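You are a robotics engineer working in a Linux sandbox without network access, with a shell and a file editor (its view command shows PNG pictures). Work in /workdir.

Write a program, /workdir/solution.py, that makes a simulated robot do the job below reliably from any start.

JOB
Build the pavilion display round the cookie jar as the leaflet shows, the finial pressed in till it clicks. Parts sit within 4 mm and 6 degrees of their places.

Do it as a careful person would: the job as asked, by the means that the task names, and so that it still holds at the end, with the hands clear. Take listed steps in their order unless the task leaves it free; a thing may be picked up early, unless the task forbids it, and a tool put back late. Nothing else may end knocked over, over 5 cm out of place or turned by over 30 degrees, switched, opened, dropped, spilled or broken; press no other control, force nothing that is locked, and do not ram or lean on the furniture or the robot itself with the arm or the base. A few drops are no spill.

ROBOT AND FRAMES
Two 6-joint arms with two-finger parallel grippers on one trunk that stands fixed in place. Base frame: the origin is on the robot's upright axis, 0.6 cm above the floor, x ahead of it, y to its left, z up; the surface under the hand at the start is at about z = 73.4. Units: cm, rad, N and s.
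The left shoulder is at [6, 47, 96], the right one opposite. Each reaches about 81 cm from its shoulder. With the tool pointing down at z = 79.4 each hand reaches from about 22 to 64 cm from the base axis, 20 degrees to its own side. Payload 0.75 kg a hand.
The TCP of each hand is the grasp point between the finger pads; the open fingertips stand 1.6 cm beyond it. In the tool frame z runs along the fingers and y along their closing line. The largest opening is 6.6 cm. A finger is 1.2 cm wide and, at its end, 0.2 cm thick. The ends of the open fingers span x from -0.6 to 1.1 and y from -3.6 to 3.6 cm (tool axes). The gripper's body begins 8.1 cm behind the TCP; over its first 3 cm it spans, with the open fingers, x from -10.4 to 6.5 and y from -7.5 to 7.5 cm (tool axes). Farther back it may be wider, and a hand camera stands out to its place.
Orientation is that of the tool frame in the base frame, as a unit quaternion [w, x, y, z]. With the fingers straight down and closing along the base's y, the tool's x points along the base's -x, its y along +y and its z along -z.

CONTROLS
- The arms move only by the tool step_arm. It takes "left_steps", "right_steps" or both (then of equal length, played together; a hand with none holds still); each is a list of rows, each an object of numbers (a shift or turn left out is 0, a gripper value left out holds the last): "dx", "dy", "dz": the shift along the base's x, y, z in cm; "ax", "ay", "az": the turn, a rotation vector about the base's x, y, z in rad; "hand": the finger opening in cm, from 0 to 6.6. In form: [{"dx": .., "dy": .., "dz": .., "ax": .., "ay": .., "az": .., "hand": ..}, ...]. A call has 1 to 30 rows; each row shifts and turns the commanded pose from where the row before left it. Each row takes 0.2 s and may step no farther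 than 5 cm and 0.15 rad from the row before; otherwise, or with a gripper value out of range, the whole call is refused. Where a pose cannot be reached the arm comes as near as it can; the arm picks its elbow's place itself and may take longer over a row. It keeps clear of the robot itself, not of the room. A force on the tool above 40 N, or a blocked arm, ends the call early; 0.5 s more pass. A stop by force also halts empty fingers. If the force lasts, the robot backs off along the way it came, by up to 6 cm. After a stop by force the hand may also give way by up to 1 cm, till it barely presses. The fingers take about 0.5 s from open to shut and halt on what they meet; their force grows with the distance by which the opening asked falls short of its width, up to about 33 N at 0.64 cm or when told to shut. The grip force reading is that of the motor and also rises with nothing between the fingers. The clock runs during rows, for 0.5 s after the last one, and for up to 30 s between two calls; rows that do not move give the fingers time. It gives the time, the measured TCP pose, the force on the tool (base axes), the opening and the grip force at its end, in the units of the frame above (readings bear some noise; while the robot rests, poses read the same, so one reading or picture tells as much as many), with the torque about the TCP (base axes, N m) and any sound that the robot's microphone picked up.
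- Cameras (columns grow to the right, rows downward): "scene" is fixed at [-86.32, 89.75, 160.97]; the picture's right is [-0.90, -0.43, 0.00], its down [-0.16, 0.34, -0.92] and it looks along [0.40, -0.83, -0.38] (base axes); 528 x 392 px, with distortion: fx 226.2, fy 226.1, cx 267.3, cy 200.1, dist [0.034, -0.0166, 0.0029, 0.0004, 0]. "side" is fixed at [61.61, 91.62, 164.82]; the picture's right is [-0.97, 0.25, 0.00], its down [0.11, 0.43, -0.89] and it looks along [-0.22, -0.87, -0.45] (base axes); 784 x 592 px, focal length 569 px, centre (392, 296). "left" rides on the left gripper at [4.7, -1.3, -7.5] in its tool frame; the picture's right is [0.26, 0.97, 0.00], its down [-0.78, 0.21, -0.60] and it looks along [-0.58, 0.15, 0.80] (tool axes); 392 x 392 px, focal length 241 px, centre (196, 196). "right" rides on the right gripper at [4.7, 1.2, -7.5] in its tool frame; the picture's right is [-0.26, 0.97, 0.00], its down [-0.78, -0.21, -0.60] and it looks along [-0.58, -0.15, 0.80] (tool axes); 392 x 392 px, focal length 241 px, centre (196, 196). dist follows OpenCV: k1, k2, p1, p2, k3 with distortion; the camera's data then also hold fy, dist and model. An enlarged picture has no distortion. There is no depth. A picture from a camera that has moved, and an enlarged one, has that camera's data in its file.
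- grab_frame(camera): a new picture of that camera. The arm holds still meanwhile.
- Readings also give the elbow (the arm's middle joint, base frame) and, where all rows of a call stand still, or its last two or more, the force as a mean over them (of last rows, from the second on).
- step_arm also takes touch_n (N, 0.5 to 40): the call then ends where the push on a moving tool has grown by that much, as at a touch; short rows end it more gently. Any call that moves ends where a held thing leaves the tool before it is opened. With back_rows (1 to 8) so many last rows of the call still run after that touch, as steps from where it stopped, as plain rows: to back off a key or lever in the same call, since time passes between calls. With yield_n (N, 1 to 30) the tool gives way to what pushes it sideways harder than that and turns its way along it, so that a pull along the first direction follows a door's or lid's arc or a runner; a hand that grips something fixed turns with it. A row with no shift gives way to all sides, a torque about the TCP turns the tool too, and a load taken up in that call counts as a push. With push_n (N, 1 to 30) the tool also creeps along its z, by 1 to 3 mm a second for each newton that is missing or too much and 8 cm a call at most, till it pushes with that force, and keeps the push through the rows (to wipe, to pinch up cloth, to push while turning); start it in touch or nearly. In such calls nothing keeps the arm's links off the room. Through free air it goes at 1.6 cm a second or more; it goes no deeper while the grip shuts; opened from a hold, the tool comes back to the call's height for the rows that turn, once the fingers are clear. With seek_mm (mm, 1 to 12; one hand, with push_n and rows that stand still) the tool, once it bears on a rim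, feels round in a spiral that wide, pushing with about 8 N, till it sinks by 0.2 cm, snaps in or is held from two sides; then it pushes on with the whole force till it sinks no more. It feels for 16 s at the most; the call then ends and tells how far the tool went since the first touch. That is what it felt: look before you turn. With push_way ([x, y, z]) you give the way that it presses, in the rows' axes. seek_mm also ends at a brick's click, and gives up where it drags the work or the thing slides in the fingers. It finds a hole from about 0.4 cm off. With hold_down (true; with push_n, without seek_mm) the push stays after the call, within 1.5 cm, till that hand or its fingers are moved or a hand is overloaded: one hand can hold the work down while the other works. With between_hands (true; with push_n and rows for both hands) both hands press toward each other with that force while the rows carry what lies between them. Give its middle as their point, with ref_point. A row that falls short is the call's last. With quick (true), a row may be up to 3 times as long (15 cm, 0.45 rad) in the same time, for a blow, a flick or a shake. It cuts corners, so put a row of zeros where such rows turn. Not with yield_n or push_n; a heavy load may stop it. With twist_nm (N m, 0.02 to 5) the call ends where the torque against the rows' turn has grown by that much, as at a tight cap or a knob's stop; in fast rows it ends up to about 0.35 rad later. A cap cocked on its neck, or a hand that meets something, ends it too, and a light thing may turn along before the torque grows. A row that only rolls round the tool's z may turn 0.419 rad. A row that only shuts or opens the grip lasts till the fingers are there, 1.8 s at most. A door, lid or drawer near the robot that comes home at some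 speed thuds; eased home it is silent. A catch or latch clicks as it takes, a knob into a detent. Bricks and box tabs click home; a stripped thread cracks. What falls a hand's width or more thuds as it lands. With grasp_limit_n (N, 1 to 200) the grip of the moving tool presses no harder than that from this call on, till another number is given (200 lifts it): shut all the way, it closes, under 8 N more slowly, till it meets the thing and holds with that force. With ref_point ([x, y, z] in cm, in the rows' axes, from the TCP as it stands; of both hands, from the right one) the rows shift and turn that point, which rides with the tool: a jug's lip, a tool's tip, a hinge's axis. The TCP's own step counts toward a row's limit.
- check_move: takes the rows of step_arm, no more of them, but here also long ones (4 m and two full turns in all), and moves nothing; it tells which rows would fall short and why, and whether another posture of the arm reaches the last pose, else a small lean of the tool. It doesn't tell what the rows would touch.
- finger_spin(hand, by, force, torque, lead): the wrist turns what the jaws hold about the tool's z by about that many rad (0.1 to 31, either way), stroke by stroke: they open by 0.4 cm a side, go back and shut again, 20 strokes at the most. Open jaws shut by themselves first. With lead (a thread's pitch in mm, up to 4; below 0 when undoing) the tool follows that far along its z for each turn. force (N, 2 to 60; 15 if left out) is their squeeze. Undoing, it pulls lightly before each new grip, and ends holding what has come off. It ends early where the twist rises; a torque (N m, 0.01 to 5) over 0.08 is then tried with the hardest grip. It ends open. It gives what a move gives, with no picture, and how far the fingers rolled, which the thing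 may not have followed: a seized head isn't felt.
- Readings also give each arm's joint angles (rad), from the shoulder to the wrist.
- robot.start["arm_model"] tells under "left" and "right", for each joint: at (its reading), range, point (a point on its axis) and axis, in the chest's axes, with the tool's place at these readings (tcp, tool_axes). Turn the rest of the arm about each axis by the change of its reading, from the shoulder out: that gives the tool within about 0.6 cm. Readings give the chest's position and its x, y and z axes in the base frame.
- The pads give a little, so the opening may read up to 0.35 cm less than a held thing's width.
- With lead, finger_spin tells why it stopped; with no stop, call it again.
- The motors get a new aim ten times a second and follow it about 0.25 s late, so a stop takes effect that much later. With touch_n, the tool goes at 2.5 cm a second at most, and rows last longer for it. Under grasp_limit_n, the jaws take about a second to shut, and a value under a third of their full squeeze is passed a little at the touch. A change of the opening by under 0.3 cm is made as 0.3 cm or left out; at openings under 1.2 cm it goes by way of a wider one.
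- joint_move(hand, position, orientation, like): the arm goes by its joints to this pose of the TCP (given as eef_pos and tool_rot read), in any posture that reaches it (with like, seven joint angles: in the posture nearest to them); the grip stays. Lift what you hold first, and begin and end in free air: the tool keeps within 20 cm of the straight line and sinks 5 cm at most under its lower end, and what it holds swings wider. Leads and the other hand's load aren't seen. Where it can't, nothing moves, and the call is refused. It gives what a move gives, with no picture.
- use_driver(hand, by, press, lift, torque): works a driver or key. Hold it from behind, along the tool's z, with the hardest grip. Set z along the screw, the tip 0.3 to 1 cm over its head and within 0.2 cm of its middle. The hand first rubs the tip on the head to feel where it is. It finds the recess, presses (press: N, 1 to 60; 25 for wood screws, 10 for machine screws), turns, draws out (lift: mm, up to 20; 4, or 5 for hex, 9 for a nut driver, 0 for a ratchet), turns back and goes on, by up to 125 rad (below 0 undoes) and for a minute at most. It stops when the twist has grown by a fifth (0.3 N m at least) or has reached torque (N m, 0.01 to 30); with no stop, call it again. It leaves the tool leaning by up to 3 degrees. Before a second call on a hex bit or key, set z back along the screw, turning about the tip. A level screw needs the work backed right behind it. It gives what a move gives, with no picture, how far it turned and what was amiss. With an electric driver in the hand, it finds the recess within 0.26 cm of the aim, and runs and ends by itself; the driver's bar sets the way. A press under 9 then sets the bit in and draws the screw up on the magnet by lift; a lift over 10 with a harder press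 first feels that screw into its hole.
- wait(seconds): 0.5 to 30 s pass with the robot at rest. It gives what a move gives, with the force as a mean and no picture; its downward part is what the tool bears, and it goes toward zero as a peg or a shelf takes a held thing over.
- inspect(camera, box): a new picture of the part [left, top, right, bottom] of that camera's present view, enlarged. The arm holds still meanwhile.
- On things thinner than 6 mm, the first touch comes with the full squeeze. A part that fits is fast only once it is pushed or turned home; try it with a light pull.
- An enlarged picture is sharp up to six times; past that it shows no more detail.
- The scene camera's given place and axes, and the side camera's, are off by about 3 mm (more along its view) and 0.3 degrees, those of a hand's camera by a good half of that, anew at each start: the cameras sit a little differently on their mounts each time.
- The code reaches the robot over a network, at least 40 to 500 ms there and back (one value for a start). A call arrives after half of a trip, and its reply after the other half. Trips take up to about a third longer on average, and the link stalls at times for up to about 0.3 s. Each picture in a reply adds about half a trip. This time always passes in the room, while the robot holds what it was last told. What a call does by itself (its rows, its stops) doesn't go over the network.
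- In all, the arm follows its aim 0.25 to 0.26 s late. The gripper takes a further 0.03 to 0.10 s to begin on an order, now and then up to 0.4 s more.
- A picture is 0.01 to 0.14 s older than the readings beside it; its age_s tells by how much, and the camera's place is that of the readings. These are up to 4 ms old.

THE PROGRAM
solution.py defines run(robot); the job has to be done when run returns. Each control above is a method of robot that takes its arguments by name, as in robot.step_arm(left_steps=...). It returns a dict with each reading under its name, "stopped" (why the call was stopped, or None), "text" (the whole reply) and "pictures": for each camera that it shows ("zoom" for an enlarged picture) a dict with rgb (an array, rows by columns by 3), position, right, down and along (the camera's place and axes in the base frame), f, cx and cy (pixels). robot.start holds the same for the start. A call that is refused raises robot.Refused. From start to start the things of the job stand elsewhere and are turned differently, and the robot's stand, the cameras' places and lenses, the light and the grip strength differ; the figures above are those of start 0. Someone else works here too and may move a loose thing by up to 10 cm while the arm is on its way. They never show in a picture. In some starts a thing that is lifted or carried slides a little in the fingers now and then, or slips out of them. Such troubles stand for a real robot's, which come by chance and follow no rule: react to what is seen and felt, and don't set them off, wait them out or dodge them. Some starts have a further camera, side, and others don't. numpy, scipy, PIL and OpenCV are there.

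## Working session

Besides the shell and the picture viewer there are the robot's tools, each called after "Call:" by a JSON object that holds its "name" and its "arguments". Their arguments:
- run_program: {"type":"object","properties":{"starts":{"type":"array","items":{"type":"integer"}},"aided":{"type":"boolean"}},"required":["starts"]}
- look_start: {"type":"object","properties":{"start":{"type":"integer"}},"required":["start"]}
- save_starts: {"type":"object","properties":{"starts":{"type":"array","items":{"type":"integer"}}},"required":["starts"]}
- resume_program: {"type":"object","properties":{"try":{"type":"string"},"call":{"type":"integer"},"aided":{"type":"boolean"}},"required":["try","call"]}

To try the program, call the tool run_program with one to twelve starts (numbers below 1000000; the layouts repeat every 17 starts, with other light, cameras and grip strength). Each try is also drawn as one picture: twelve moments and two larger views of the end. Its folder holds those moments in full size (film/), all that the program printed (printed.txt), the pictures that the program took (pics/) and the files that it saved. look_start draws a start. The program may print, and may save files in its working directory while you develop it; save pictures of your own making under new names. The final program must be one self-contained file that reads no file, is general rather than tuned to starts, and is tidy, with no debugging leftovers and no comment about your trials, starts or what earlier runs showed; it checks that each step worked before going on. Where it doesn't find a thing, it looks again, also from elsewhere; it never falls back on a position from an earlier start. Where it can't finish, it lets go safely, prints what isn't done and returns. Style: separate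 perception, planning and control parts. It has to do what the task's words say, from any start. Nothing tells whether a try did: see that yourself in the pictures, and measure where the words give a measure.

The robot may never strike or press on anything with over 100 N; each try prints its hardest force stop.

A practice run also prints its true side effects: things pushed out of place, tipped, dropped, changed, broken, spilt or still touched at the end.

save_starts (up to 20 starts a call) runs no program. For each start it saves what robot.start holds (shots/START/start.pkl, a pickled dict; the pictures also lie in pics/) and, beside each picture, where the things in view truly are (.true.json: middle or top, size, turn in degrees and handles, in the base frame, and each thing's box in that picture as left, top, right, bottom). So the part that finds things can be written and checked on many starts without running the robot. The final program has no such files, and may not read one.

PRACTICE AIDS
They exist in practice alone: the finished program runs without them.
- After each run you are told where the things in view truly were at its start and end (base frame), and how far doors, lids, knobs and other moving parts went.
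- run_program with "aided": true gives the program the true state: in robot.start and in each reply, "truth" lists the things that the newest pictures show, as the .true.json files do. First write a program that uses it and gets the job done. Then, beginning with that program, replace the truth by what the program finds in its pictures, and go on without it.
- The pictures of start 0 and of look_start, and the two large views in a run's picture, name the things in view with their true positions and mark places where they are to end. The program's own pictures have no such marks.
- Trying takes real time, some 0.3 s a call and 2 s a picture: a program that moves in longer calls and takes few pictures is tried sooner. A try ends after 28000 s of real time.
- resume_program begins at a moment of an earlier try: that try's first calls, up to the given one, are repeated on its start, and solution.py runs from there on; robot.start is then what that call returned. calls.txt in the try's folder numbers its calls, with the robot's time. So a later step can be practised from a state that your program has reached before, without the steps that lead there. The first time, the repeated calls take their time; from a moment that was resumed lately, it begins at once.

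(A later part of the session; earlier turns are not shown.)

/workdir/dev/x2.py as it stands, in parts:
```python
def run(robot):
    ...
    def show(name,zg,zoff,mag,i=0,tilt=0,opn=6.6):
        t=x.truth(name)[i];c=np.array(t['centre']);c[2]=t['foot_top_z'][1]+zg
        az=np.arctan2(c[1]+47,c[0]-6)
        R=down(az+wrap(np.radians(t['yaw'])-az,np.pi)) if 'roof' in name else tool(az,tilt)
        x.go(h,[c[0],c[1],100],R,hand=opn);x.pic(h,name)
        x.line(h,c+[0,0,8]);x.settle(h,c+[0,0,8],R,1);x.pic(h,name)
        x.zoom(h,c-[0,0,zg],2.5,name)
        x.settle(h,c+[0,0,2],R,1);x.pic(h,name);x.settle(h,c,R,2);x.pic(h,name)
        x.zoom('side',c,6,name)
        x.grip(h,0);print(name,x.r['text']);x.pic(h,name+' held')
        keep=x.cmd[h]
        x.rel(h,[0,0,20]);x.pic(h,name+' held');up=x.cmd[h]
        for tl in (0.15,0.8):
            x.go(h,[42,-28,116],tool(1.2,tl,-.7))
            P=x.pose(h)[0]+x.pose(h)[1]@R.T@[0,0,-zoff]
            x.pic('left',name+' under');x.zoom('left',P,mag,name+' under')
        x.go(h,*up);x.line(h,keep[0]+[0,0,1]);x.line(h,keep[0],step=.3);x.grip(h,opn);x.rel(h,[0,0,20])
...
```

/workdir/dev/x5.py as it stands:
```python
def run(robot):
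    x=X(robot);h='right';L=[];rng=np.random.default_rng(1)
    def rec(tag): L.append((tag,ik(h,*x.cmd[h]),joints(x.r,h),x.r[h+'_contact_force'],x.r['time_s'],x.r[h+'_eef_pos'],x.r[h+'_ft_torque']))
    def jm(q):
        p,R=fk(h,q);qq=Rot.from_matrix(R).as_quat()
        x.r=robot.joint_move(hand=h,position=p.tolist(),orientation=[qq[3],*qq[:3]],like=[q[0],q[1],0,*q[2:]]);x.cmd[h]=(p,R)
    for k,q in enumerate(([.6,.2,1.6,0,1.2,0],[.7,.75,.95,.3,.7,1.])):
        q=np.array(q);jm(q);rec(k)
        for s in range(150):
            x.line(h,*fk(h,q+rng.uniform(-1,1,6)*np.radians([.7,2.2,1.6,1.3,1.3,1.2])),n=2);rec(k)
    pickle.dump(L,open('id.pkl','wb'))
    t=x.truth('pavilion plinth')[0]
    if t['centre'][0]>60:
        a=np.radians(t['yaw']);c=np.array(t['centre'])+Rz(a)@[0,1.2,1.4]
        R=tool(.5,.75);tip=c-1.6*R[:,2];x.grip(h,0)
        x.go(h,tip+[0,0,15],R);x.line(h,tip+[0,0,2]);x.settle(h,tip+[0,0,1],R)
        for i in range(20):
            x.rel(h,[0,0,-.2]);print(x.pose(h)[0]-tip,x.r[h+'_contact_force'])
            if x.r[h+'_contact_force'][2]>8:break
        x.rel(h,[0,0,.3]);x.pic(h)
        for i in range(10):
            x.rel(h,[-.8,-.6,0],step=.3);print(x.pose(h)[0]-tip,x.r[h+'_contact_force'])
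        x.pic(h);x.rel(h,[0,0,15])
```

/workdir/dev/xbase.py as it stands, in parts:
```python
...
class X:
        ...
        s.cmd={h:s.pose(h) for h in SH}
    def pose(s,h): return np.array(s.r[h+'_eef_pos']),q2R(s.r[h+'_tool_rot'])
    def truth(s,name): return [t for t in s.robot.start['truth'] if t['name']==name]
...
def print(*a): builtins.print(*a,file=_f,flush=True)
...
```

View /workdir/pics/m.png

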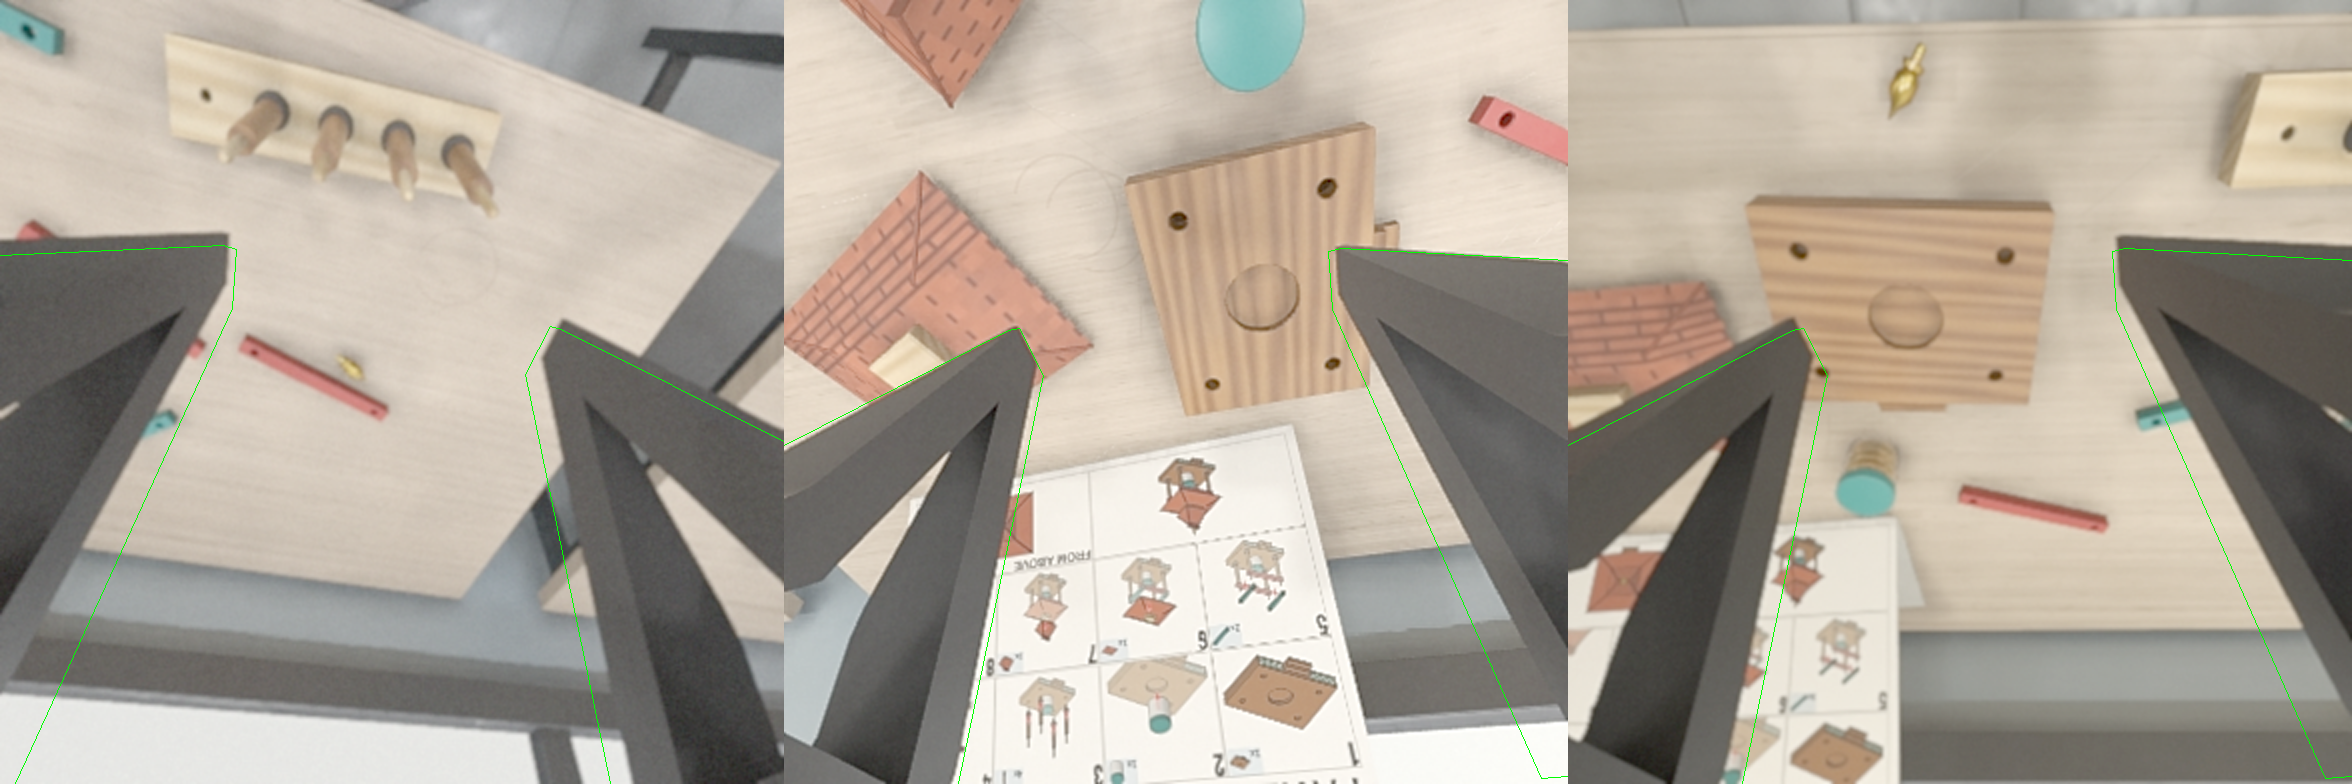

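```bash
cd /workdir && mkdir -p old && cp src/*.py dev/lib.py old/ && cat > src/10_math.py <<'E'
"""Builds the pavilion display round the cookie jar. Units: cm, rad, N and s."""
import itertools
from collections import namedtuple

import cv2
import numpy as np
from scipy.linalg import block_diag
from scipy.spatial import ConvexHull, cKDTree
from scipy.spatial.transform import Rotation

# =============================================================================
# Geometry: poses are 4 x 4 matrices, twists are (shift, rotation vector)
# =============================================================================

X, Y, UP = np.eye(3)


def turn_about(axis, angles):
    """Rotation matrices about the coordinate axis with this index."""
    i, j = (axis + 1) % 3, (axis + 2) % 3
    R = np.zeros(np.shape(angles) + (3, 3))
    R[..., axis, axis] = 1
    R[..., i, i] = R[..., j, j] = np.cos(angles)
    R[..., j, i] = np.sin(angles)
    R[..., i, j] = -R[..., j, i]
    return R


def rot_x(angles):
    return turn_about(0, angles)


def rot_y(angles):
    return turn_about(1, angles)


def rot_z(angles):
    return turn_about(2, angles)


def rot(vector):
    return cv2.Rodrigues(np.array(vector, float))[0]


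def rotvec(R):
    return Rotation.from_matrix(R).as_rotvec()


def swing(a, b):
    """The least rotation that takes direction a to direction b."""
    return rot(unit(np.cross(a, b)) * angle_between(a, b))


def pose(p=(0, 0, 0), R=np.eye(3)):
    T = np.zeros(np.broadcast_shapes(np.shape(p)[:-1], R.shape[:-2]) + (4, 4))
    T[..., :3, :3], T[..., :3, 3], T[..., 3, 3] = R, p, 1
    return T


def inverse(T):
    return np.linalg.inv(T)


def apply(T, points):
    return np.asarray(points, float) @ T[:3, :3].T + T[:3, 3]


def shifted(T, shift):
    return pose(T[..., :3, 3] + shift, T[..., :3, :3])


def withdrawn(T, distance):
    """T moved back along its own z."""
    return shifted(T, -np.asarray(distance)[..., None] * T[..., :3, 2])


def twisted(T, twist):
    """T shifted, and turned about its own origin, in its parent's axes."""
    return pose(T[:3, 3] + twist[:3], rot(twist[3:]) @ T[:3, :3])


def twist_to(A, B):
    """The twist that takes A to B."""
    return np.r_[B[:3, 3] - A[:3, 3], rotvec(B[:3, :3] @ A[:3, :3].T)]


def spread(shift, turn):
    """The covariance of a twist with these standard deviations (one each, or one per axis)."""
    return np.diag(np.r_[np.broadcast_to(shift, 3), np.broadcast_to(turn, 3)] ** 2 + 1e-9)


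def norm(v):
    return np.linalg.norm(v, axis=-1)


def unit(v):
    v = np.asarray(v, float)
    return v / np.maximum(norm(v), 1e-9)[..., None]


def heading(v):
    return np.arctan2(v[..., 1], v[..., 0])


def angle_between(a, b):
    return np.arccos(np.clip((unit(a) * unit(b)).sum(-1), -1, 1))


def around(count):
    return np.arange(count) * 2 * np.pi / count


def grid(*axes):
    """All combinations of the values on these axes, one to a row."""
    return np.array(list(itertools.product(*axes)), float)


def beyond(value, limit):
    return np.maximum(value - limit, 0)


E
cat > src/20_solids.py <<'E'
# =============================================================================
# Models: convex solids, holes, and the shapes made of them
# =============================================================================


class Solid:
    """A convex body. One without a material is not looked for in pictures."""

    def __init__(self, corners, material=None):
        self.corners, self.material = np.array(corners, float), material
        hull = ConvexHull(self.corners)
        self.triangles = self.corners[hull.simplices]
        self.planes = np.unique(hull.equations.round(5), axis=0)
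        self.middle = (self.corners.min(0) + self.corners.max(0)) / 2
        self.radius = norm(self.corners - self.middle).max()

    def distance(self, points):
        """A lower bound on the distance from each point; below zero inside."""
        return (points @ self.planes[:, :3].T + self.planes[:, 3]).max(-1)

    def hides(self, points, eye, swell):
        """Whether the solid, swollen by so much, lies between each point and the eye."""
        a = points @ self.planes[:, :3].T + (self.planes[:, 3] - swell)
        b = self.planes[:, :3] @ eye + self.planes[:, 3] - swell
        t = a / np.where(np.abs(a - b) < 1e-9, 1e-9, a - b)
        enter = np.where(a > 0, t, 0).max(1)
        leave = np.where(b > 0, t, 1).min(1)
        return (enter < leave) & ~((a > 0) & (b > 0)).any(1)

    def surface(self, spacing):
        points = []
        for a, b, c in self.triangles:
            count = int(1.5 * norm([b - a, c - a, c - b]).max() / spacing) + 1
            i, j = np.tril_indices(count + 1)
            points.append(a + (np.outer(i, b - a) + np.outer(j, c - b)) / count)
        points = np.vstack([self.corners] + points)
        return points[np.unique(np.rint(points / spacing) @ (1e6, 1e3, 1), return_index=True)[1]]


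class Block(Solid):
    """A solid with straight edges."""

    TRIM = 0.1

    def __init__(self, corners, material=None):
        super().__init__(corners, material)
        on = np.abs(self.corners @ self.planes[:, :3].T + self.planes[:, 3]) < 1e-3
        self.edges = [(self.corners[i], self.corners[j], self.planes[on[i] & on[j]])
                      for i, j in itertools.combinations(range(len(on)), 2)
                      if (on[i] & on[j]).sum() == 2]

    def outline(self, eye, spacing):
        """Yields points, tangents and outward normals of the silhouette from the eye."""
        for a, b, faces in self.edges:
            front = faces[:, :3] @ eye + faces[:, 3] > 0
            if front[0] != front[1]:
                yield segment(a, b, faces[:, :3].sum(0), spacing, self.TRIM)


class Hip(Block):
    """A hipped roof. Ribs cover its sloping edges, so only the level ones are outlined."""

    TRIM = 0.5

    def __init__(self, corners):
        super().__init__(corners, "tile")
        self.edges = [e for e in self.edges if e[0][2] == e[1][2]]


class Turned(Solid):
    """A solid of revolution with the profile (z, radius) about the z of a frame."""

    def __init__(self, profile, material=None, frame=np.eye(4)):
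        super().__init__(apply(frame, [(r * np.cos(a), r * np.sin(a), z)
                                       for z, r in profile for a in around(12)]), material)
        self.frame, self.profile = frame, np.array(profile, float)
        step = np.diff(self.profile, axis=0)
        self.normals = np.vstack([(-1, 0), unit(np.c_[-step[:, 1], step[:, 0]]), (1, 0)])

    def outline(self, eye, spacing):
        R = self.frame[:3, :3]
        for points, tangents, normals in self._outline(apply(inverse(self.frame), eye), spacing):
            yield apply(self.frame, points), tangents @ R.T, normals @ R.T

    def _outline(self, eye, spacing):
        off_axis = max(norm(eye[:2]), 1e-6)
        for k, (z, r) in enumerate(self.profile):
            points, tangents, radial = circle(z * UP, r, spacing)
            below, above = (nz * UP + nr * radial for nz, nr in self.normals[k:k + 2])
            keep = (((eye - points) * below).sum(1) > 0) != (((eye - points) * above).sum(1) > 0)
            yield points[keep], tangents[keep], (below + above)[keep]
        for (z0, r0), (z1, r1), (nz, nr) in zip(self.profile, self.profile[1:], self.normals[1:]):
            cosine = (r0 + (z0 - eye[2]) * nz / nr) / off_axis
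            if abs(cosine) < 1:
                for radial in rot_z(heading(eye) + np.arccos(cosine) * np.array([-1, 1])) @ X:
                    yield segment(r0 * radial + z0 * UP, r1 * radial + z1 * UP,
                                  nz * UP + nr * radial, spacing, 0.03)


class Hole:
    """A chamfered bore in a face that looks along +z or -z; it shows as a dark spot."""

    material = "dark"

    def __init__(self, mouth, radius, chamfer, facing=1):
        self.mouth = np.array(mouth, float)
        self.radius, self.chamfer, self.out = radius, chamfer, facing * UP

    def outline(self, eye, spacing):
        if unit(eye - self.mouth) @ self.out < 0.3:
            return
        points, tangents, radial = circle(self.mouth - self.chamfer * self.out, self.radius,
                                          min(spacing, self.radius * 0.6))
        rays = eye - points
        points = points + rays * (self.chamfer / (rays @ self.out))[:, None]
        keep = norm(points - self.mouth) < self.radius + self.chamfer
        yield points[keep], tangents[keep], radial[keep]


def segment(a, b, normal, spacing, trim):
    way, length = unit(b - a), norm(b - a) - 2 * trim
    count = max(int(length / spacing + 0.7), 0)
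    along = trim + (np.arange(count) + 0.5) * length / max(count, 1)
    return a + along[:, None] * way, np.tile(way, (count, 1)), np.tile(normal, (count, 1))


def circle(centre, radius, spacing):
    axes = rot_z(around(max(int(2 * np.pi * radius / spacing), 6)))
    return centre + radius * axes[..., 0], axes[..., 1], axes[..., 0]


def loft(*sections):
    """The corners of rectangular sections, each (z, half length, half width)."""
    return np.vstack([grid((-x, x), (-y, y), [z]) for z, x, y in sections])


def ribs(foot, head, radius):
    """The rods along the four sloping edges of a roof, from one section to another."""
    return [Turned([(0, radius), (norm(b - a), radius)], "tile", pose(a, swing(UP, b - a)))
            for a, b in zip(loft(foot), loft(head))]


def passes(body, rays, eye, swell):
    """Whether each ray from the eye passes through the bounding sphere of a solid or shape."""
    to = body.middle - eye
    return to @ to - np.maximum(rays @ to, 0) ** 2 < (body.radius + 2 * abs(swell)) ** 2


class Shape:
    """Solids and holes in one frame, and a skin of points on them."""

    def __init__(self, solids, holes=(), spacing=0.6):
        self.solids, self.holes = list(solids), list(holes)
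        self.corners = np.vstack([s.corners for s in self.solids])
        self.low, self.high = self.corners.min(0), self.corners.max(0)
        self.middle = (self.low + self.high) / 2
        self.radius = norm(self.corners - self.middle).max()
        skins = [s.surface(spacing) for s in self.solids]
        self.skin = np.vstack(skins)
        self.materials = np.repeat([s.material or "" for s in self.solids], [len(s) for s in skins])

    def gap(self, points, most):
        """A lower bound, capped at most, on the distance to the nearest of the points."""
        points = points[((points > self.low - most) & (points < self.high + most)).all(1)]
        return min(s.distance(points).min(initial=most) for s in self.solids) if len(points) else most

    def hides(self, points, eye, swell, material=None):
        hidden = np.zeros(len(points), bool)
        rays = unit(points - eye)
        if passes(self, rays, eye, swell).any():
            for solid in self.solids:
                if material in (None, solid.material):
                    near = passes(solid, rays, eye, swell) & ~hidden
                    if near.any():
                        hidden[near] = solid.hides(points[near], eye, swell)
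        return hidden

    def outline(self, eye, spacing):
        """Points, tangents, normals, materials and edge numbers of what shows from the eye."""
        runs = [(*run, np.full(len(run[0]), feature.material))
                for feature in self.solids + self.holes if feature.material
                for run in feature.outline(eye, spacing)]
        columns = [np.concatenate(c) for c in zip(*runs)]
        columns.append(np.repeat(np.arange(len(runs)), [len(run[0]) for run in runs]))
        shown = ~self.hides(columns[0], eye, -0.01)
        return [c[shown] for c in columns]


def hidden_by(bodies, points, eye, swell, material=None):
    """Whether any of the bodies, each (shape, pose), lies between each point and the eye."""
    hidden = np.zeros(len(points), bool)
    for shape, T in bodies:
        R, origin = T[:3, :3], T[:3, 3]
        hidden |= shape.hides((points - origin) @ R, (eye - origin) @ R, swell, material)
    return hidden


E
cat > src/25_parts.py <<'E'
# =============================================================================
# Models: the kit and the robot
# =============================================================================

# A place to hold a part by: a point, the closing lines through it, the width there, how far the
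# fingertips go past the point, and the greatest lean of the tool from the upright.
Grip = namedtuple("Grip", "point lines width depth lean")

HALF_TURNS = pose(R=rot_z(around(2)))
ALL_ROUND = pose(R=rot_z(around(24)))
ANY_LINE = ALL_ROUND[:, :3, 1]
PIN_PLACES = grid((-7, 7), (-5, 5), [0])


class Kind(Shape):
    """A kind of thing on the table, and how it is handled.

    colour: the material it is first spotted by. rests: the ways it can lie on the table.
    turns: the turns that leave it as it was. mates: its points that enter the seat.
    lead: how far it goes in. play: how far off the mates may be as it starts in.
    """

    def __init__(self, name, colour, solids, holes=(), rests=(np.eye(4),), turns=(np.eye(4),),
                 grips=(), mates=((0, 0, 0),), lead=0.0, play=0.0, spacing=0.6):
        super().__init__(solids, holes, spacing)
        self.name, self.colour, self.grips, self.lead, self.play = name, colour, grips, lead, play
        self.rests, self.turns, self.mates = np.array(rests), np.array(turns), np.array(mates, float)
        self.round = turns is ALL_ROUND

    def nearest_copy(self, T, like):
        """Of the poses that look the same as T, the one that is turned least from like."""
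        if self.round:
            return pose(T[:3, 3], swing(like[:3, 2], T[:3, 2]) @ like[:3, :3])
        return max(T @ self.turns, key=lambda copy: np.trace(like[:3, :3].T @ copy[:3, :3]))


def beam(name, colour, half_span):
    return Kind(name, colour, [Block(loft((-0.78, half_span + 1.48, 0.78), (0.78, half_span + 1.48, 0.78)), colour)],
                [Hole((x, 0, 0.78 * side), 0.4, 0.09, side) for x, side in grid((-half_span, half_span), (-1, 1))],
                rests=pose(0.8 * UP, rot_x([0, np.pi / 2])),
                turns=np.concatenate([HALF_TURNS, HALF_TURNS @ pose(R=rot_x(np.pi))]),
                grips=[Grip((x, 0, 0), (Y, -Y, UP, -UP), 1.6, 1.2, 1.0) for x in (0, 3 - half_span, half_span - 3)],
                mates=grid((-half_span, half_span), [0], [0]), lead=3.9, play=0.12)


def lying(height, slope=0.0):
    return pose(height * UP, rot_y(np.pi / 2 + slope))


PLINTH = Kind("plinth", "wood",
              [Block(loft((0.24, 9.98, 7.975), (2.8, 9.98, 7.975)), "wood"),
               Block(grid((-3, 3), (-9.2, -7.9), (0.24, 1.9))),
               Block(grid((-3, 3), (-10.4, -7.9), (0.24, 1.06)), "wood")],
              [Hole(p + 2.8 * UP, 0.61, 0.08) for p in PIN_PLACES])
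HOLDER = Kind("post holder", "pale", [Block(loft((0, 11.5, 2.96), (2.4, 11.5, 2.96)), "pale")],
              [Hole((9, 0, 2.4), 0.35, 0.08)])
LEAFLET = Kind("leaflet", "paper",
               [Block(np.vstack([grid((-21, 21), (-9.6, -9.4), [0.2]), grid((-21, 21), (4.3, 4.5), [26.4])]), "paper"),
                Solid(np.vstack([grid((-21, 21), (-9.2, 9.7), [0]), grid((-21, 21), [4.5], [26])]))],
               spacing=1.2)
JAR = Kind("cookie jar", "teal",
           [Turned([(0, 2.6), (4.62, 2.6)]), Turned([(4.62, 2.75), (5.57, 2.75), (5.7, 2.67)], "teal")],
           rests=(np.eye(4), lying(2.6, -0.03)), turns=ALL_ROUND,
           grips=[Grip((0, 0, 5.1), ANY_LINE, 5.5, 1.5, 0.9)], lead=0.8, play=0.1)
POST = Kind("post", "wood",
            [Turned([(-1.6, 0.4), (-1.4, 0.54), (0, 0.54)], "wood"),
             Turned([(0, 1.27), (0.39, 1.27), (1.38, 0.97)], "dark"),
             Turned([(1.38, 0.81), (10, 0.81)], "wood"),
             Turned([(10, 0.345), (13.6, 0.345), (13.9, 0.18)], "pale")],
            rests=[lying(1.32, 0.052)], turns=ALL_ROUND,
            grips=[Grip((0, 0, 8.3), ANY_LINE, 1.6, 1.3, 1.3)], mates=[(0, 0, -1.6)], lead=1.6, play=0.1)
LONG_BEAM = beam("long beam", "red", 7)
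SHORT_BEAM = beam("short beam", "teal", 5)
WIDE_ROOF = Kind("wide roof", "tile",
                 [Block(loft((0, 10, 7.95), (0.85, 10, 7.95)), "wood"),
                  Hip(loft((0.85, 10.5, 8.55), (3.42, 4.4, 3.4))),
                  Block(loft((3.4, 2.56, 1.76), (5.1, 2.56, 1.76), (5.4, 2.26, 1.46)), "pale"),
                  *ribs((0.95, 10.5, 8.55), (3.55, 4.4, 3.4), 0.15)],
                 [Hole(p, 0.42, 0.1, -1) for p in PIN_PLACES], turns=HALF_TURNS,
                 grips=[Grip((0, 0, 4.6), (Y, -Y), 3.6, 0.7, 0.8), Grip((0, 0, 4.6), (X, -X), 5.2, 0.7, 0.8)],
                 mates=PIN_PLACES, lead=0.7, play=0.13)
STEEP_ROOF = Kind("steep roof", "tile",
                  [Block(loft((0, 4.09, 3.09), (2.12, 4.09, 3.09)), "wood"),
                   Hip(loft((2.12, 5.1, 4.125), (7.5, 2.53, 0.77))),
                   Block(loft((7.5, 2.72, 0.725), (9.1, 2.72, 0.725)), "tile"),
                   *ribs((2.26, 5.1, 4.125), (7.47, 2.53, 0.77), 0.155)],
                  [Hole((0, 0, 9.1), 0.305, 0.08)], turns=HALF_TURNS,
                  grips=[Grip((0, 0, 8.5), (Y, -Y), 1.5, 0.6, 0.8)],
                  mates=loft((0, 2.6, 1.8)), lead=2.0, play=0.12)
FINIAL = Kind("finial", "gold",
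              [Turned([(-1, 0.18), (-0.85, 0.275), (0, 0.275)], "gold"),
               Turned([(0, 0.69), (0.3, 0.69), (0.5, 0.48)], "gold"),
               Turned([(0.5, 0.48), (0.9, 0.79), (1.95, 0.79), (2.65, 0.27)], "gold"),
               Turned([(2.65, 0.27), (3.4, 0.05)], "gold")],
              rests=[lying(0.8)], turns=ALL_ROUND, grips=[Grip((0, 0, 1.4), ANY_LINE, 1.6, 0.6, 1.1)],
              mates=[(0, 0, -1)], lead=1.0, play=0.07, spacing=0.3)

KIT = (PLINTH, LEAFLET, WIDE_ROOF, STEEP_ROOF, HOLDER, JAR, POST, POST, POST, POST,
       LONG_BEAM, LONG_BEAM, SHORT_BEAM, SHORT_BEAM, FINIAL)
HOLDER_SEATS = pose(grid((-9, -4.5, 0, 4.5), [0], [2.4]))
# The leaflet's steps in their order: a kind of part, and its seats in the plinth's frame.
STEPS = ((JAR, pose([(0, 0, 2.2)])),
         (POST, pose(PIN_PLACES + 2.8 * UP)),
         (LONG_BEAM, pose(grid([0], (-5, 5), [13.6]))),
         (SHORT_BEAM, pose(grid((-7, 7), [0], [15.2]), rot_z(np.pi / 2))),
         (WIDE_ROOF, pose([(0, 0, 16.0)])),
         (STEEP_ROOF, pose([(0, 0, 19.4)])),
         (FINIAL, pose([(0, 0, 28.5)])))

WIDEST, FINGERTIP = 6.6, 1.6


def finger(side):
    """One finger in the tool's axes, its pad at y = 0."""
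    blade = np.vstack([grid((-0.58, 0.58), (0, 0.22), [FINGERTIP]), grid((-1.9, 1.9), (0, 2.3), [-3.6])])
    root = np.vstack([grid((-1.9, 2.2), (0, 2.8), [-3.6]), grid((-2.1, 2.9), (0, 2.8), (-4.6, -8))])
    return Shape([Block(blade * (1, side, 1), "dark"), Solid(root * (1, side, 1))], spacing=1.5)


FINGERS = {side: finger(side) for side in (-1, 1)}
LENS = Shape([Solid(grid((3, 6.8), (-3, 3), (-11, -6.8)))], spacing=1.5)
GRIPPER = Shape([Solid(grid((-4, 4), (-7.8, 7.8), (-12, -7.9))),
                 Solid(grid((-10.8, 0), (-3, 3), (-15, -7.9))),
                 Solid(grid((-3.8, 3.8), (-3.5, 3.5), (-23, -12)))], spacing=1.5)
LINK = Shape([Solid(grid((-3.2, 3.2), (-4, 4), (-3, 32)))], spacing=2)


E
cat > src/27_kinematics.py <<'E'
# =============================================================================
# Models: kinematics. Joints: waist, shoulder, elbow, forearm roll, wrist pitch, tool roll
# =============================================================================

UPPER_ARM, FOREARM, HAND_LENGTH = np.array([5.95, 0, 30.0]), 30.0, 19.98
UPPER_LENGTH, UPPER_BEND = norm(UPPER_ARM), np.arctan2(UPPER_ARM[0], UPPER_ARM[2])


def links(shoulder, q):
    """The poses of the upper arm, the forearm and the tool."""
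    upper = rot_z(q[0]) @ rot_y(q[1])
    fore = upper @ rot_y(q[2])
    tool = fore @ rot_z(q[3]) @ rot_y(q[4]) @ rot_z(q[5])
    elbow = shoulder + upper @ UPPER_ARM
    return (pose(shoulder, upper @ rot_y(UPPER_BEND)), pose(elbow, fore),
            pose(elbow + FOREARM * fore[:, 2] + HAND_LENGTH * tool[:, 2], tool))


def forward(shoulder, q):
    return links(shoulder, q)[2]


def backward(shoulder, T):
    """The joints, with the wrist pitch positive, for tool poses; NaN out of reach."""
    wrist = withdrawn(T, HAND_LENGTH)[..., :3, 3] - shoulder
    cosine = (norm(wrist) ** 2 - UPPER_LENGTH ** 2 - FOREARM ** 2) / (2 * UPPER_LENGTH * FOREARM)
    bend = np.arccos(np.where(np.abs(cosine) < 1, cosine, np.nan))
    waist, elbow = heading(wrist), bend + UPPER_BEND
    lift = (np.arctan2(norm(wrist[..., :2]), wrist[..., 2]) - UPPER_BEND
            - np.arctan2(FOREARM * np.sin(bend), UPPER_LENGTH + FOREARM * np.cos(bend)))
    M = rot_y(-lift - elbow) @ rot_z(-waist) @ T[..., :3, :3]
    return np.stack([waist, lift, elbow, heading(M[..., 2]), np.arccos(np.clip(M[..., 2, 2], -1, 1)),
                     np.arctan2(M[..., 2, 1], -M[..., 2, 0])], -1)


def joint_twists(shoulder, q, point):
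    """The twist about a point that each joint makes, one to a column."""
    upper, fore, tool = links(shoulder, q)
    wrist = withdrawn(tool, HAND_LENGTH)[:3, 3]
    pivots = np.array([shoulder, shoulder, fore[:3, 3], wrist, wrist, wrist])
    axes = np.array([UP, upper[:3, 1], fore[:3, 1], fore[:3, 2], fore[:3, :3] @ rot_z(q[3]) @ Y, tool[:3, 2]])
    return np.hstack([np.cross(axes, point - pivots), axes]).T


def finger_bodies(tool, opening):
    return [(shape, shifted(tool, side * opening / 2 * tool[:3, 1])) for side, shape in FINGERS.items()]


def arm_bodies(shoulder, q, opening):
    """The arm's pieces as (shape, pose), its camera first."""
    upper, fore, tool = links(shoulder, q)
    return [(LENS, tool), (GRIPPER, tool), (LINK, fore), (LINK, upper)] + finger_bodies(tool, opening)


E
cat > src/30_fit.py <<'E'
# =============================================================================
# Perception: fitting outlines to the edges in a picture, in the camera's frame
# =============================================================================

TABLE_RGB = np.array([200.0, 180.0, 160.0])
# Middle and spread of each material's (log red/green, log green/blue), once balanced on the table.
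CHROMA = {"wood": ((0.38, 0.42), (0.12, 0.15)),
          "pale": ((0.14, 0.34), (0.07, 0.1)),
          "tile": ((0.66, 0.24), (0.17, 0.12)),
          "red": ((0.95, 0.02), (0.28, 0.10)),
          "teal": ((-0.80, 0.02), (0.35, 0.10)),
          "gold": ((0.28, 1.10), (0.18, 0.42)),
          "paper": ((0.01, 0.03), (0.035, 0.05))}
EYE = np.zeros(3)


def chroma(rgb):
    logs = np.log(rgb + 4.0)
    return logs[..., :2] - logs[..., 1:]


def likeness(rgb, material):
    """From 0 to 1, how well balanced colours match a material."""
    if material == "dark":
        return 1 / (1 + (rgb.max(-1) / 105) ** 6)
    middle, width = CHROMA[material]
    match = 1 / (1 + ((((chroma(rgb) - middle) / width) ** 2).sum(-1) / 3.5) ** 3)
    return match * (rgb.min(-1) > 150) if material == "paper" else match


def balance(pixels):
    """The gains that give the table, the commonest pale surface among the pixels, its usual colour."""
    pixels = pixels[pixels.sum(1) > 250].astype(float)
    tints, middle = chroma(pixels), chroma(TABLE_RGB)
    for radius in (0.15, 0.1, 0.06, 0.05):
        table = norm(tints - middle) <= max(radius, np.percentile(norm(tints - middle), 10))
        middle = np.median(tints[table], 0)
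    return TABLE_RGB / np.median(pixels[table], 0)


class Picture:
    """A colour-balanced picture from a hand's camera. Its frame is (right, down, along)."""

    def __init__(self, data, hand, gain):
        self.rgb = (data["rgb"] * gain).astype(np.float32)
        self.hand, self.f = hand, data["f"]
        self.centre = np.array([data["cx"], data["cy"]]) - 0.5
        self.size = np.array(self.rgb.shape[1::-1])

    def project(self, points):
        return self.f * points[..., :2] / np.maximum(points[..., 2:], 1e-3) + self.centre

    def rays(self, pixels):
        return np.c_[(pixels - self.centre) / self.f, np.ones(len(pixels))]

    def contains(self, pixels, margin=0):
        return ((pixels >= margin) & (pixels <= self.size - 1 - margin)).all(-1)

    def sample(self, pixels, blur):
        pixels = np.clip(pixels, -10, 2000).astype(np.float32)
        return cv2.remap(cv2.GaussianBlur(self.rgb, (0, 0), blur), pixels[..., 0], pixels[..., 1],
                         cv2.INTER_CUBIC, borderMode=cv2.BORDER_REPLICATE).clip(0)


class Scan:
    """Short lines across a shape's expected outline, and the edges found on them."""

    HALF, PEAKS = 32, 4

    def __init__(self, picture, shape, T, others):
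        self.picture = picture
        spacing = max(6 * norm(apply(T, shape.middle)) / picture.f, shape.radius / 40)
        spacing = min(spacing, shape.radius / 7)
        points, tangents, normals, materials, runs = shape.outline(inverse(T)[:3, 3], spacing)
        points, tangents, normals = apply(T, points), tangents @ T[:3, :3].T, normals @ T[:3, :3].T
        keep = picture.contains(picture.project(points), 5) & (points[:, 2] > 2)
        keep[keep] = ~hidden_by(others, points[keep] - 0.25 * unit(points[keep]), EYE, 0.03)
        for material in set(materials[keep]):
            rows = keep & (materials == material)
            keep[rows] = ~hidden_by(others + [(shape, T)], 4 * points[rows], EYE, -0.01, material)
        self.points, self.materials, self.runs = points[keep], materials[keep], runs[keep]
        self.pixels, self.scale = picture.project(self.points), picture.f / self.points[:, 2]
        across = np.cross(tangents[keep], self.points)
        across *= (np.sign((across * normals[keep]).sum(1)) / (norm(across[:, :2]) + 1e-9))[:, None]
        self.normals = across[:, :2]
        self.jacobian = np.c_[across, np.cross(self.points - T[:3, 3], across)] * self.scale[:, None]

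    def measure(self, cov):
        """Scores edges along each line, as far out as the covariance lets the outline lie."""
        self.sigma = np.sqrt(((self.jacobian @ cov) * self.jacobian).sum(1))
        self.step = float(np.clip(2.6 * np.percentile(self.sigma, 80) / (self.HALF - 5), 0.8, 6))
        offsets = np.arange(-self.HALF, self.HALF + 1) * self.step
        lines = self.pixels[:, None] + offsets[:, None] * self.normals[:, None]
        along = self.normals[:, None, ::-1] * (-1.6, 1.6)
        rgb = self.picture.sample(np.concatenate([lines - along, lines, lines + along]), 0.35 + 0.35 * self.step)
        rgb = rgb.reshape(3, *lines.shape[:2], 3).mean(0)
        slope = norm(np.roll(rgb, -1, 1) - np.roll(rgb, 1, 1))
        inner = (np.roll(rgb, 2, 1) + np.roll(rgb, 3, 1)) / 2
        outer = (np.roll(rgb, -2, 1) + np.roll(rgb, -3, 1)) / 2
        brighter = np.log((outer.sum(-1) + 30) / (inner.sum(-1) + 30))
        contrast = np.hypot(norm(chroma(outer) - chroma(inner)) / 0.12, brighter / 0.3)
        match = np.empty_like(slope)
        for material in set(self.materials):
            rows = self.materials == material
            inside, outside = likeness(inner[rows], material), likeness(outer[rows], material)
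            if material == "dark":
                outside = np.clip(1.15 - brighter[rows] / 0.4, 0, 1.15)
            match[rows] = inside * (1 - 0.8 * outside)
        before, after = np.roll(slope, 1, 1), np.roll(slope, -1, 1)
        sharp = slope / cv2.dilate(slope + 1e-6, np.ones((1, 7), np.uint8))
        score = match * contrast ** 2 / (1 + contrast ** 2) * sharp ** 2
        score *= (slope >= before) & (slope > after) & self.picture.contains(lines, 2)
        score[:, :4] = score[:, -4:] = 0
        self.profile = score.astype(np.float32)
        exact = offsets + self.step * (after - before) / np.maximum(2 * (2 * slope - before - after), 1e-6)
        best = np.argsort(-score, 1)[:, :self.PEAKS]
        self.scores = np.take_along_axis(score, best, 1)
        self.offsets = np.take_along_axis(exact, best, 1) * (self.scores > 0)
        self.noise = np.hypot(0.7 * self.step, 0.025 * self.scale)
        bias = np.hypot(0.2 * self.step, 0.01 * self.scale)
        self.variance = self.noise ** 2 / 4 + np.bincount(self.runs)[self.runs] * bias ** 2

    def nearness(self, twists, width):
        """For each twist of the shape, how well each line's edges agree with it."""
        moved = (twists @ self.jacobian.T)[..., None]
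        return self.scores * np.exp(-0.5 * ((self.offsets - moved) / width[:, None]) ** 2)


class Fit:
    """Moves a shape, within a prior covariance, till its outline lies on the picture's edges.

    It gives the pose, how many outline points were looked for and found, and what the picture
    alone says about a twist from that pose, as an information matrix and a pull.
    """

    CLUTTER, FEWEST = 0.06, 12

    def __init__(self, picture, shape, start, cov, others):
        self.pose, self.sought, self.found = start, 0, 0.0
        self.prior, self.moved = np.linalg.inv(cov), np.zeros(6)
        for starts in (30, 10, 4, 1, 1):
            self.scan = Scan(picture, shape, self.pose, others)
            self.sought = len(self.scan.points)
            if self.sought < self.FEWEST:
                self.found = 0.0
                return
            self.scan.measure(cov)
            change = self._solve(cov, starts)
            self.pose = twisted(self.pose, change)
            self.moved = twist_to(start, self.pose)
            if np.abs(self.scan.jacobian @ change).max() < 2.5 and self.scan.step < 1:
                break
            cov = 9 * np.linalg.inv(self.information + 9 * self.prior) + 0.02 * cov
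        self.pull = self.prior @ self.moved

    @property
    def support(self):
        return self.found / max(self.sought, 1)

    def _solve(self, cov, starts):
        scan, J = self.scan, self.scan.jacobian
        x = np.vstack([np.zeros(6), self._guesses(cov, starts - 1)])
        for slack in (0.3, 0.2, 0.13, 0.08, 0.05, 0.03, 0.01, 0, 0, 0):
            width = np.hypot(scan.noise, slack * scan.sigma)
            near = scan.nearness(x, width)
            near /= self.CLUTTER + near.sum(-1, keepdims=True)
            near /= (scan.variance + width ** 2 - scan.noise ** 2)[:, None]
            information = (J.T * near.sum(-1)[:, None]) @ J
            pull = (near * scan.offsets).sum(-1) @ J - self.prior @ self.moved
            x = np.linalg.solve(information + self.prior, pull[..., None])[..., 0]
        near = scan.nearness(x, scan.noise).sum(-1)
        best = np.argmax(np.log1p(near / self.CLUTTER).sum(1) - self._cost(x))
        self.hits = np.minimum(near[best] / (2 * self.CLUTTER), 1)
        self.information, self.found = information[best], self.hits.sum()
        return x[best]

    def _guesses(self, cov, count):
        """The most promising of many random twists."""
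        scan = self.scan
        draws = np.random.default_rng(0).standard_normal((60 * count, 6))
        draws = draws * np.linspace(0.3, 1.3, len(draws))[:, None] @ np.linalg.cholesky(cov).T
        width = 2 * int(np.clip(np.median(scan.sigma) / scan.step / 4, 1, 3)) + 1
        wide = np.log1p(cv2.dilate(scan.profile, np.ones((1, width), np.uint8)) / self.CLUTTER)
        columns = np.clip(np.rint(draws @ scan.jacobian.T / scan.step) + Scan.HALF, 0, 2 * Scan.HALF)
        worth = cv2.blur(wide, (width, 1))[np.arange(len(wide)), columns.astype(int)].sum(1)
        return draws[np.argsort(self._cost(draws) - worth)[:count]]

    def _cost(self, changes):
        total = changes + self.moved
        return 1.5 * ((total @ self.prior) * total).sum(1)


E
cat > dev/lib.py <<'E'
import pickle,glob,sys,time,json,os
os.environ.setdefault('OMP_NUM_THREADS','1');os.environ.setdefault('OPENBLAS_NUM_THREADS','1')
for _f in sorted(glob.glob('/workdir/src/*.py')): exec(compile(open(_f).read(),_f,'exec'))
np.set_printoptions(precision=3,suppress=True,linewidth=200)
def camT(e):
    R=np.c_[e['right'],e['down'],e['along']];u,_,v=np.linalg.svd(R);return pose(e['position'],u@v)
def gain_of(es): return balance(np.concatenate([e['rgb'][::4,::4].reshape(-1,3) for e in es]))
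def kind_of(t): return [k for k in KIT if t['name'].replace('pavilion ','')==k.name][0]
def true_pose(t):
    n=t['name'];c=np.array(t['centre']);R=rot_z(np.radians(t['yaw']));z=t['foot_top_z'][0]
    z=(z+c[2]-t['size'][2]/2+t['foot_top_z'][1]-t['size'][2])/3 if n!='finial' else z
    T=pose([c[0],c[1],z],R)
    if 'plinth' in n: T=T@pose([0,1.2,0])
    if n=='post': T=T@pose([0,0,1.6])
    if 'beam' in n: T=T@pose([0,0,.8])
    if n=='finial': T=pose(c,R@rot_y(-np.radians(t['tilt'])))@pose([0,0,-1.2])
    return T
def draw(pic,fits,s=2):
    im=cv2.resize(pic.rgb.clip(0,255).astype(np.uint8)[...,::-1],None,fx=s,fy=s,interpolation=cv2.INTER_CUBIC)
    for f in fits:
        if f.sought>=f.FEWEST:
            for p,k in zip(f.scan.pixels,f.hits):
                cv2.circle(im,tuple(np.rint(((p+.5)*s-.5)*8).astype(int).tolist()),8,(0,255,0) if k>.5 else (255,0,255),-1,cv2.LINE_AA,3)
    return im
def tile(ims,c,out):
    h=max(i.shape[0] for i in ims);w=max(i.shape[1] for i in ims)
    ims=[cv2.copyMakeBorder(i,0,h-i.shape[0],0,w-i.shape[1],0) for i in ims]
    while len(ims)%c: ims.append(ims[0]*0)
    cv2.imwrite(out,np.vstack([np.hstack(ims[i:i+c]) for i in range(0,len(ims),c)]))
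def q2R(q): return Rotation.from_quat([q[1],q[2],q[3],q[0]]).as_matrix()
def toolT(r,h): return pose(r[h+'_eef_pos'],q2R(r[h+'_tool_rot']))
MOUNT={'left':pose([4.636,-1.243,-7.461],rot([-0.5436,-0.4188,1.2645])),'right':pose([4.70,1.29,-7.563],rot([-0.448,-0.5823,1.7603]))}
def things(s):
    seen={}
    for f in glob.glob(f'/workdir/shots/{s}/pics/*.true.json'):
        for t in json.load(open(f))['things']: seen[(t['name'],tuple(t['centre']))]=t
    return sorted(seen.values(),key=lambda t:t['name'])
E
cat > dev/calf.py <<'E'
from lib import *
from scipy.optimize import least_squares
D=[]
for s in range(17):
    d=pickle.load(open(f'../shots/{s}/start.pkl','rb'))
    for h in('left','right'):
        p=d['pictures'][h];D.append((h,Picture(p,None,gain_of([p])),d[h+'_width']))
def mk(g,w):
    x0,x1,x2,x3,y0=g
    b=np.vstack([grid((x0,x1),(y0,y0+.22),[1.6]),grid((x2,x3),(y0,2.3),[-3.6])])
    return Shape([Block((b+(0,w/2,0))*(1,s,1),'dark') for s in(-1,1)],spacing=5)
g=np.array([-.58,.58,-1.9,1.9,0.])
def fit(h,pic,w,g,T=None):
    T0=inverse(MOUNT[h]);A=np.eye(6);A[:3,3:]=-np.cross(np.eye(3),T0[:3,3])
    C=A@spread(.17,.004)@A.T
    return Fit(pic,mk(g,w),T0,C,[])
for it in range(6):
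    H=np.diag(1/np.array([.2,.2,.5,.5,.1])**2);b=np.zeros(5);ms=[];F=[]
    for h,pic,w in D:
        f=fit(h,pic,w,g);F.append(f);sc=Scan(pic,mk(g,w),f.pose,[]);sc.measure(spread(.1,.001))
        P=apply(inverse(f.pose),sc.points);G=sc.jacobian[:,:3]@f.pose[:3,:3];t=(1.6-P[:,2])/5.2
        u=np.clip((P[:,0]-g[0])/(g[1]-g[0]),0,1)
        Jg=np.c_[G[:,0]*(1-u)*(1-t),G[:,0]*u*(1-t),G[:,0]*(1-u)*t,G[:,0]*u*t,G[:,1]*np.sign(P[:,1])*np.where(np.abs(P[:,1])<w/2+g[4]+.01,1,1-t)]
        r=sc.offsets[:,0];W=sc.scores[:,0]/(1+(r/(8/(it+1)))**2)**2/sc.variance
        J=sc.jacobian;A=np.linalg.inv(J.T*W@J+f.prior);B=Jg.T*W@J
        H+=Jg.T*W@Jg-B@A@B.T;b+=Jg.T@(W*r)-B@A@(J.T@(W*r)-f.pull)
        ms.append(np.r_[twist_to(MOUNT[h],inverse(f.pose))[:3],f.support])
    g+=np.linalg.solve(H,b);print(g,np.mean(ms[::2],0),np.mean(ms[1::2],0),np.std(ms,0))
tile([draw(D[i][1],[F[i]],1.5) for i in range(8)],4,'../pics/m.png')
E
cd dev && time python calf.py
```

```text
[ 0.085  0.973 -1.204  2.03  -0.118] [-0.229 -0.118  0.331  0.54 ] [-0.252  0.133  0.298  0.522] [0.139 0.189 0.218 0.051]
[ 0.033  0.942 -1.096  2.005 -0.109] [0.042 0.002 0.278 0.678] [-0.035 -0.042  0.379  0.686] [0.164 0.102 0.181 0.028]
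[ 0.011  0.926 -1.09   1.993 -0.096] [0.039 0.056 0.267 0.717] [-0.04  -0.099  0.361  0.729] [0.165 0.121 0.176 0.023]
[-0.022  0.901 -1.132  1.974 -0.075] [0.041 0.064 0.233 0.725] [-0.033 -0.098  0.314  0.728] [0.166 0.125 0.176 0.02 ]
[-0.047  0.884 -1.154  1.962 -0.064] [0.043 0.047 0.157 0.715] [-0.04  -0.092  0.27   0.728] [0.163 0.119 0.167 0.03 ]
[-0.062  0.873 -1.172  1.954 -0.053] [0.035 0.048 0.146 0.715] [-0.045 -0.091  0.243  0.727] [0.168 0.116 0.171 0.022]
real	0m7.597s
user	0m7.314s
sys	0m0.140s
```

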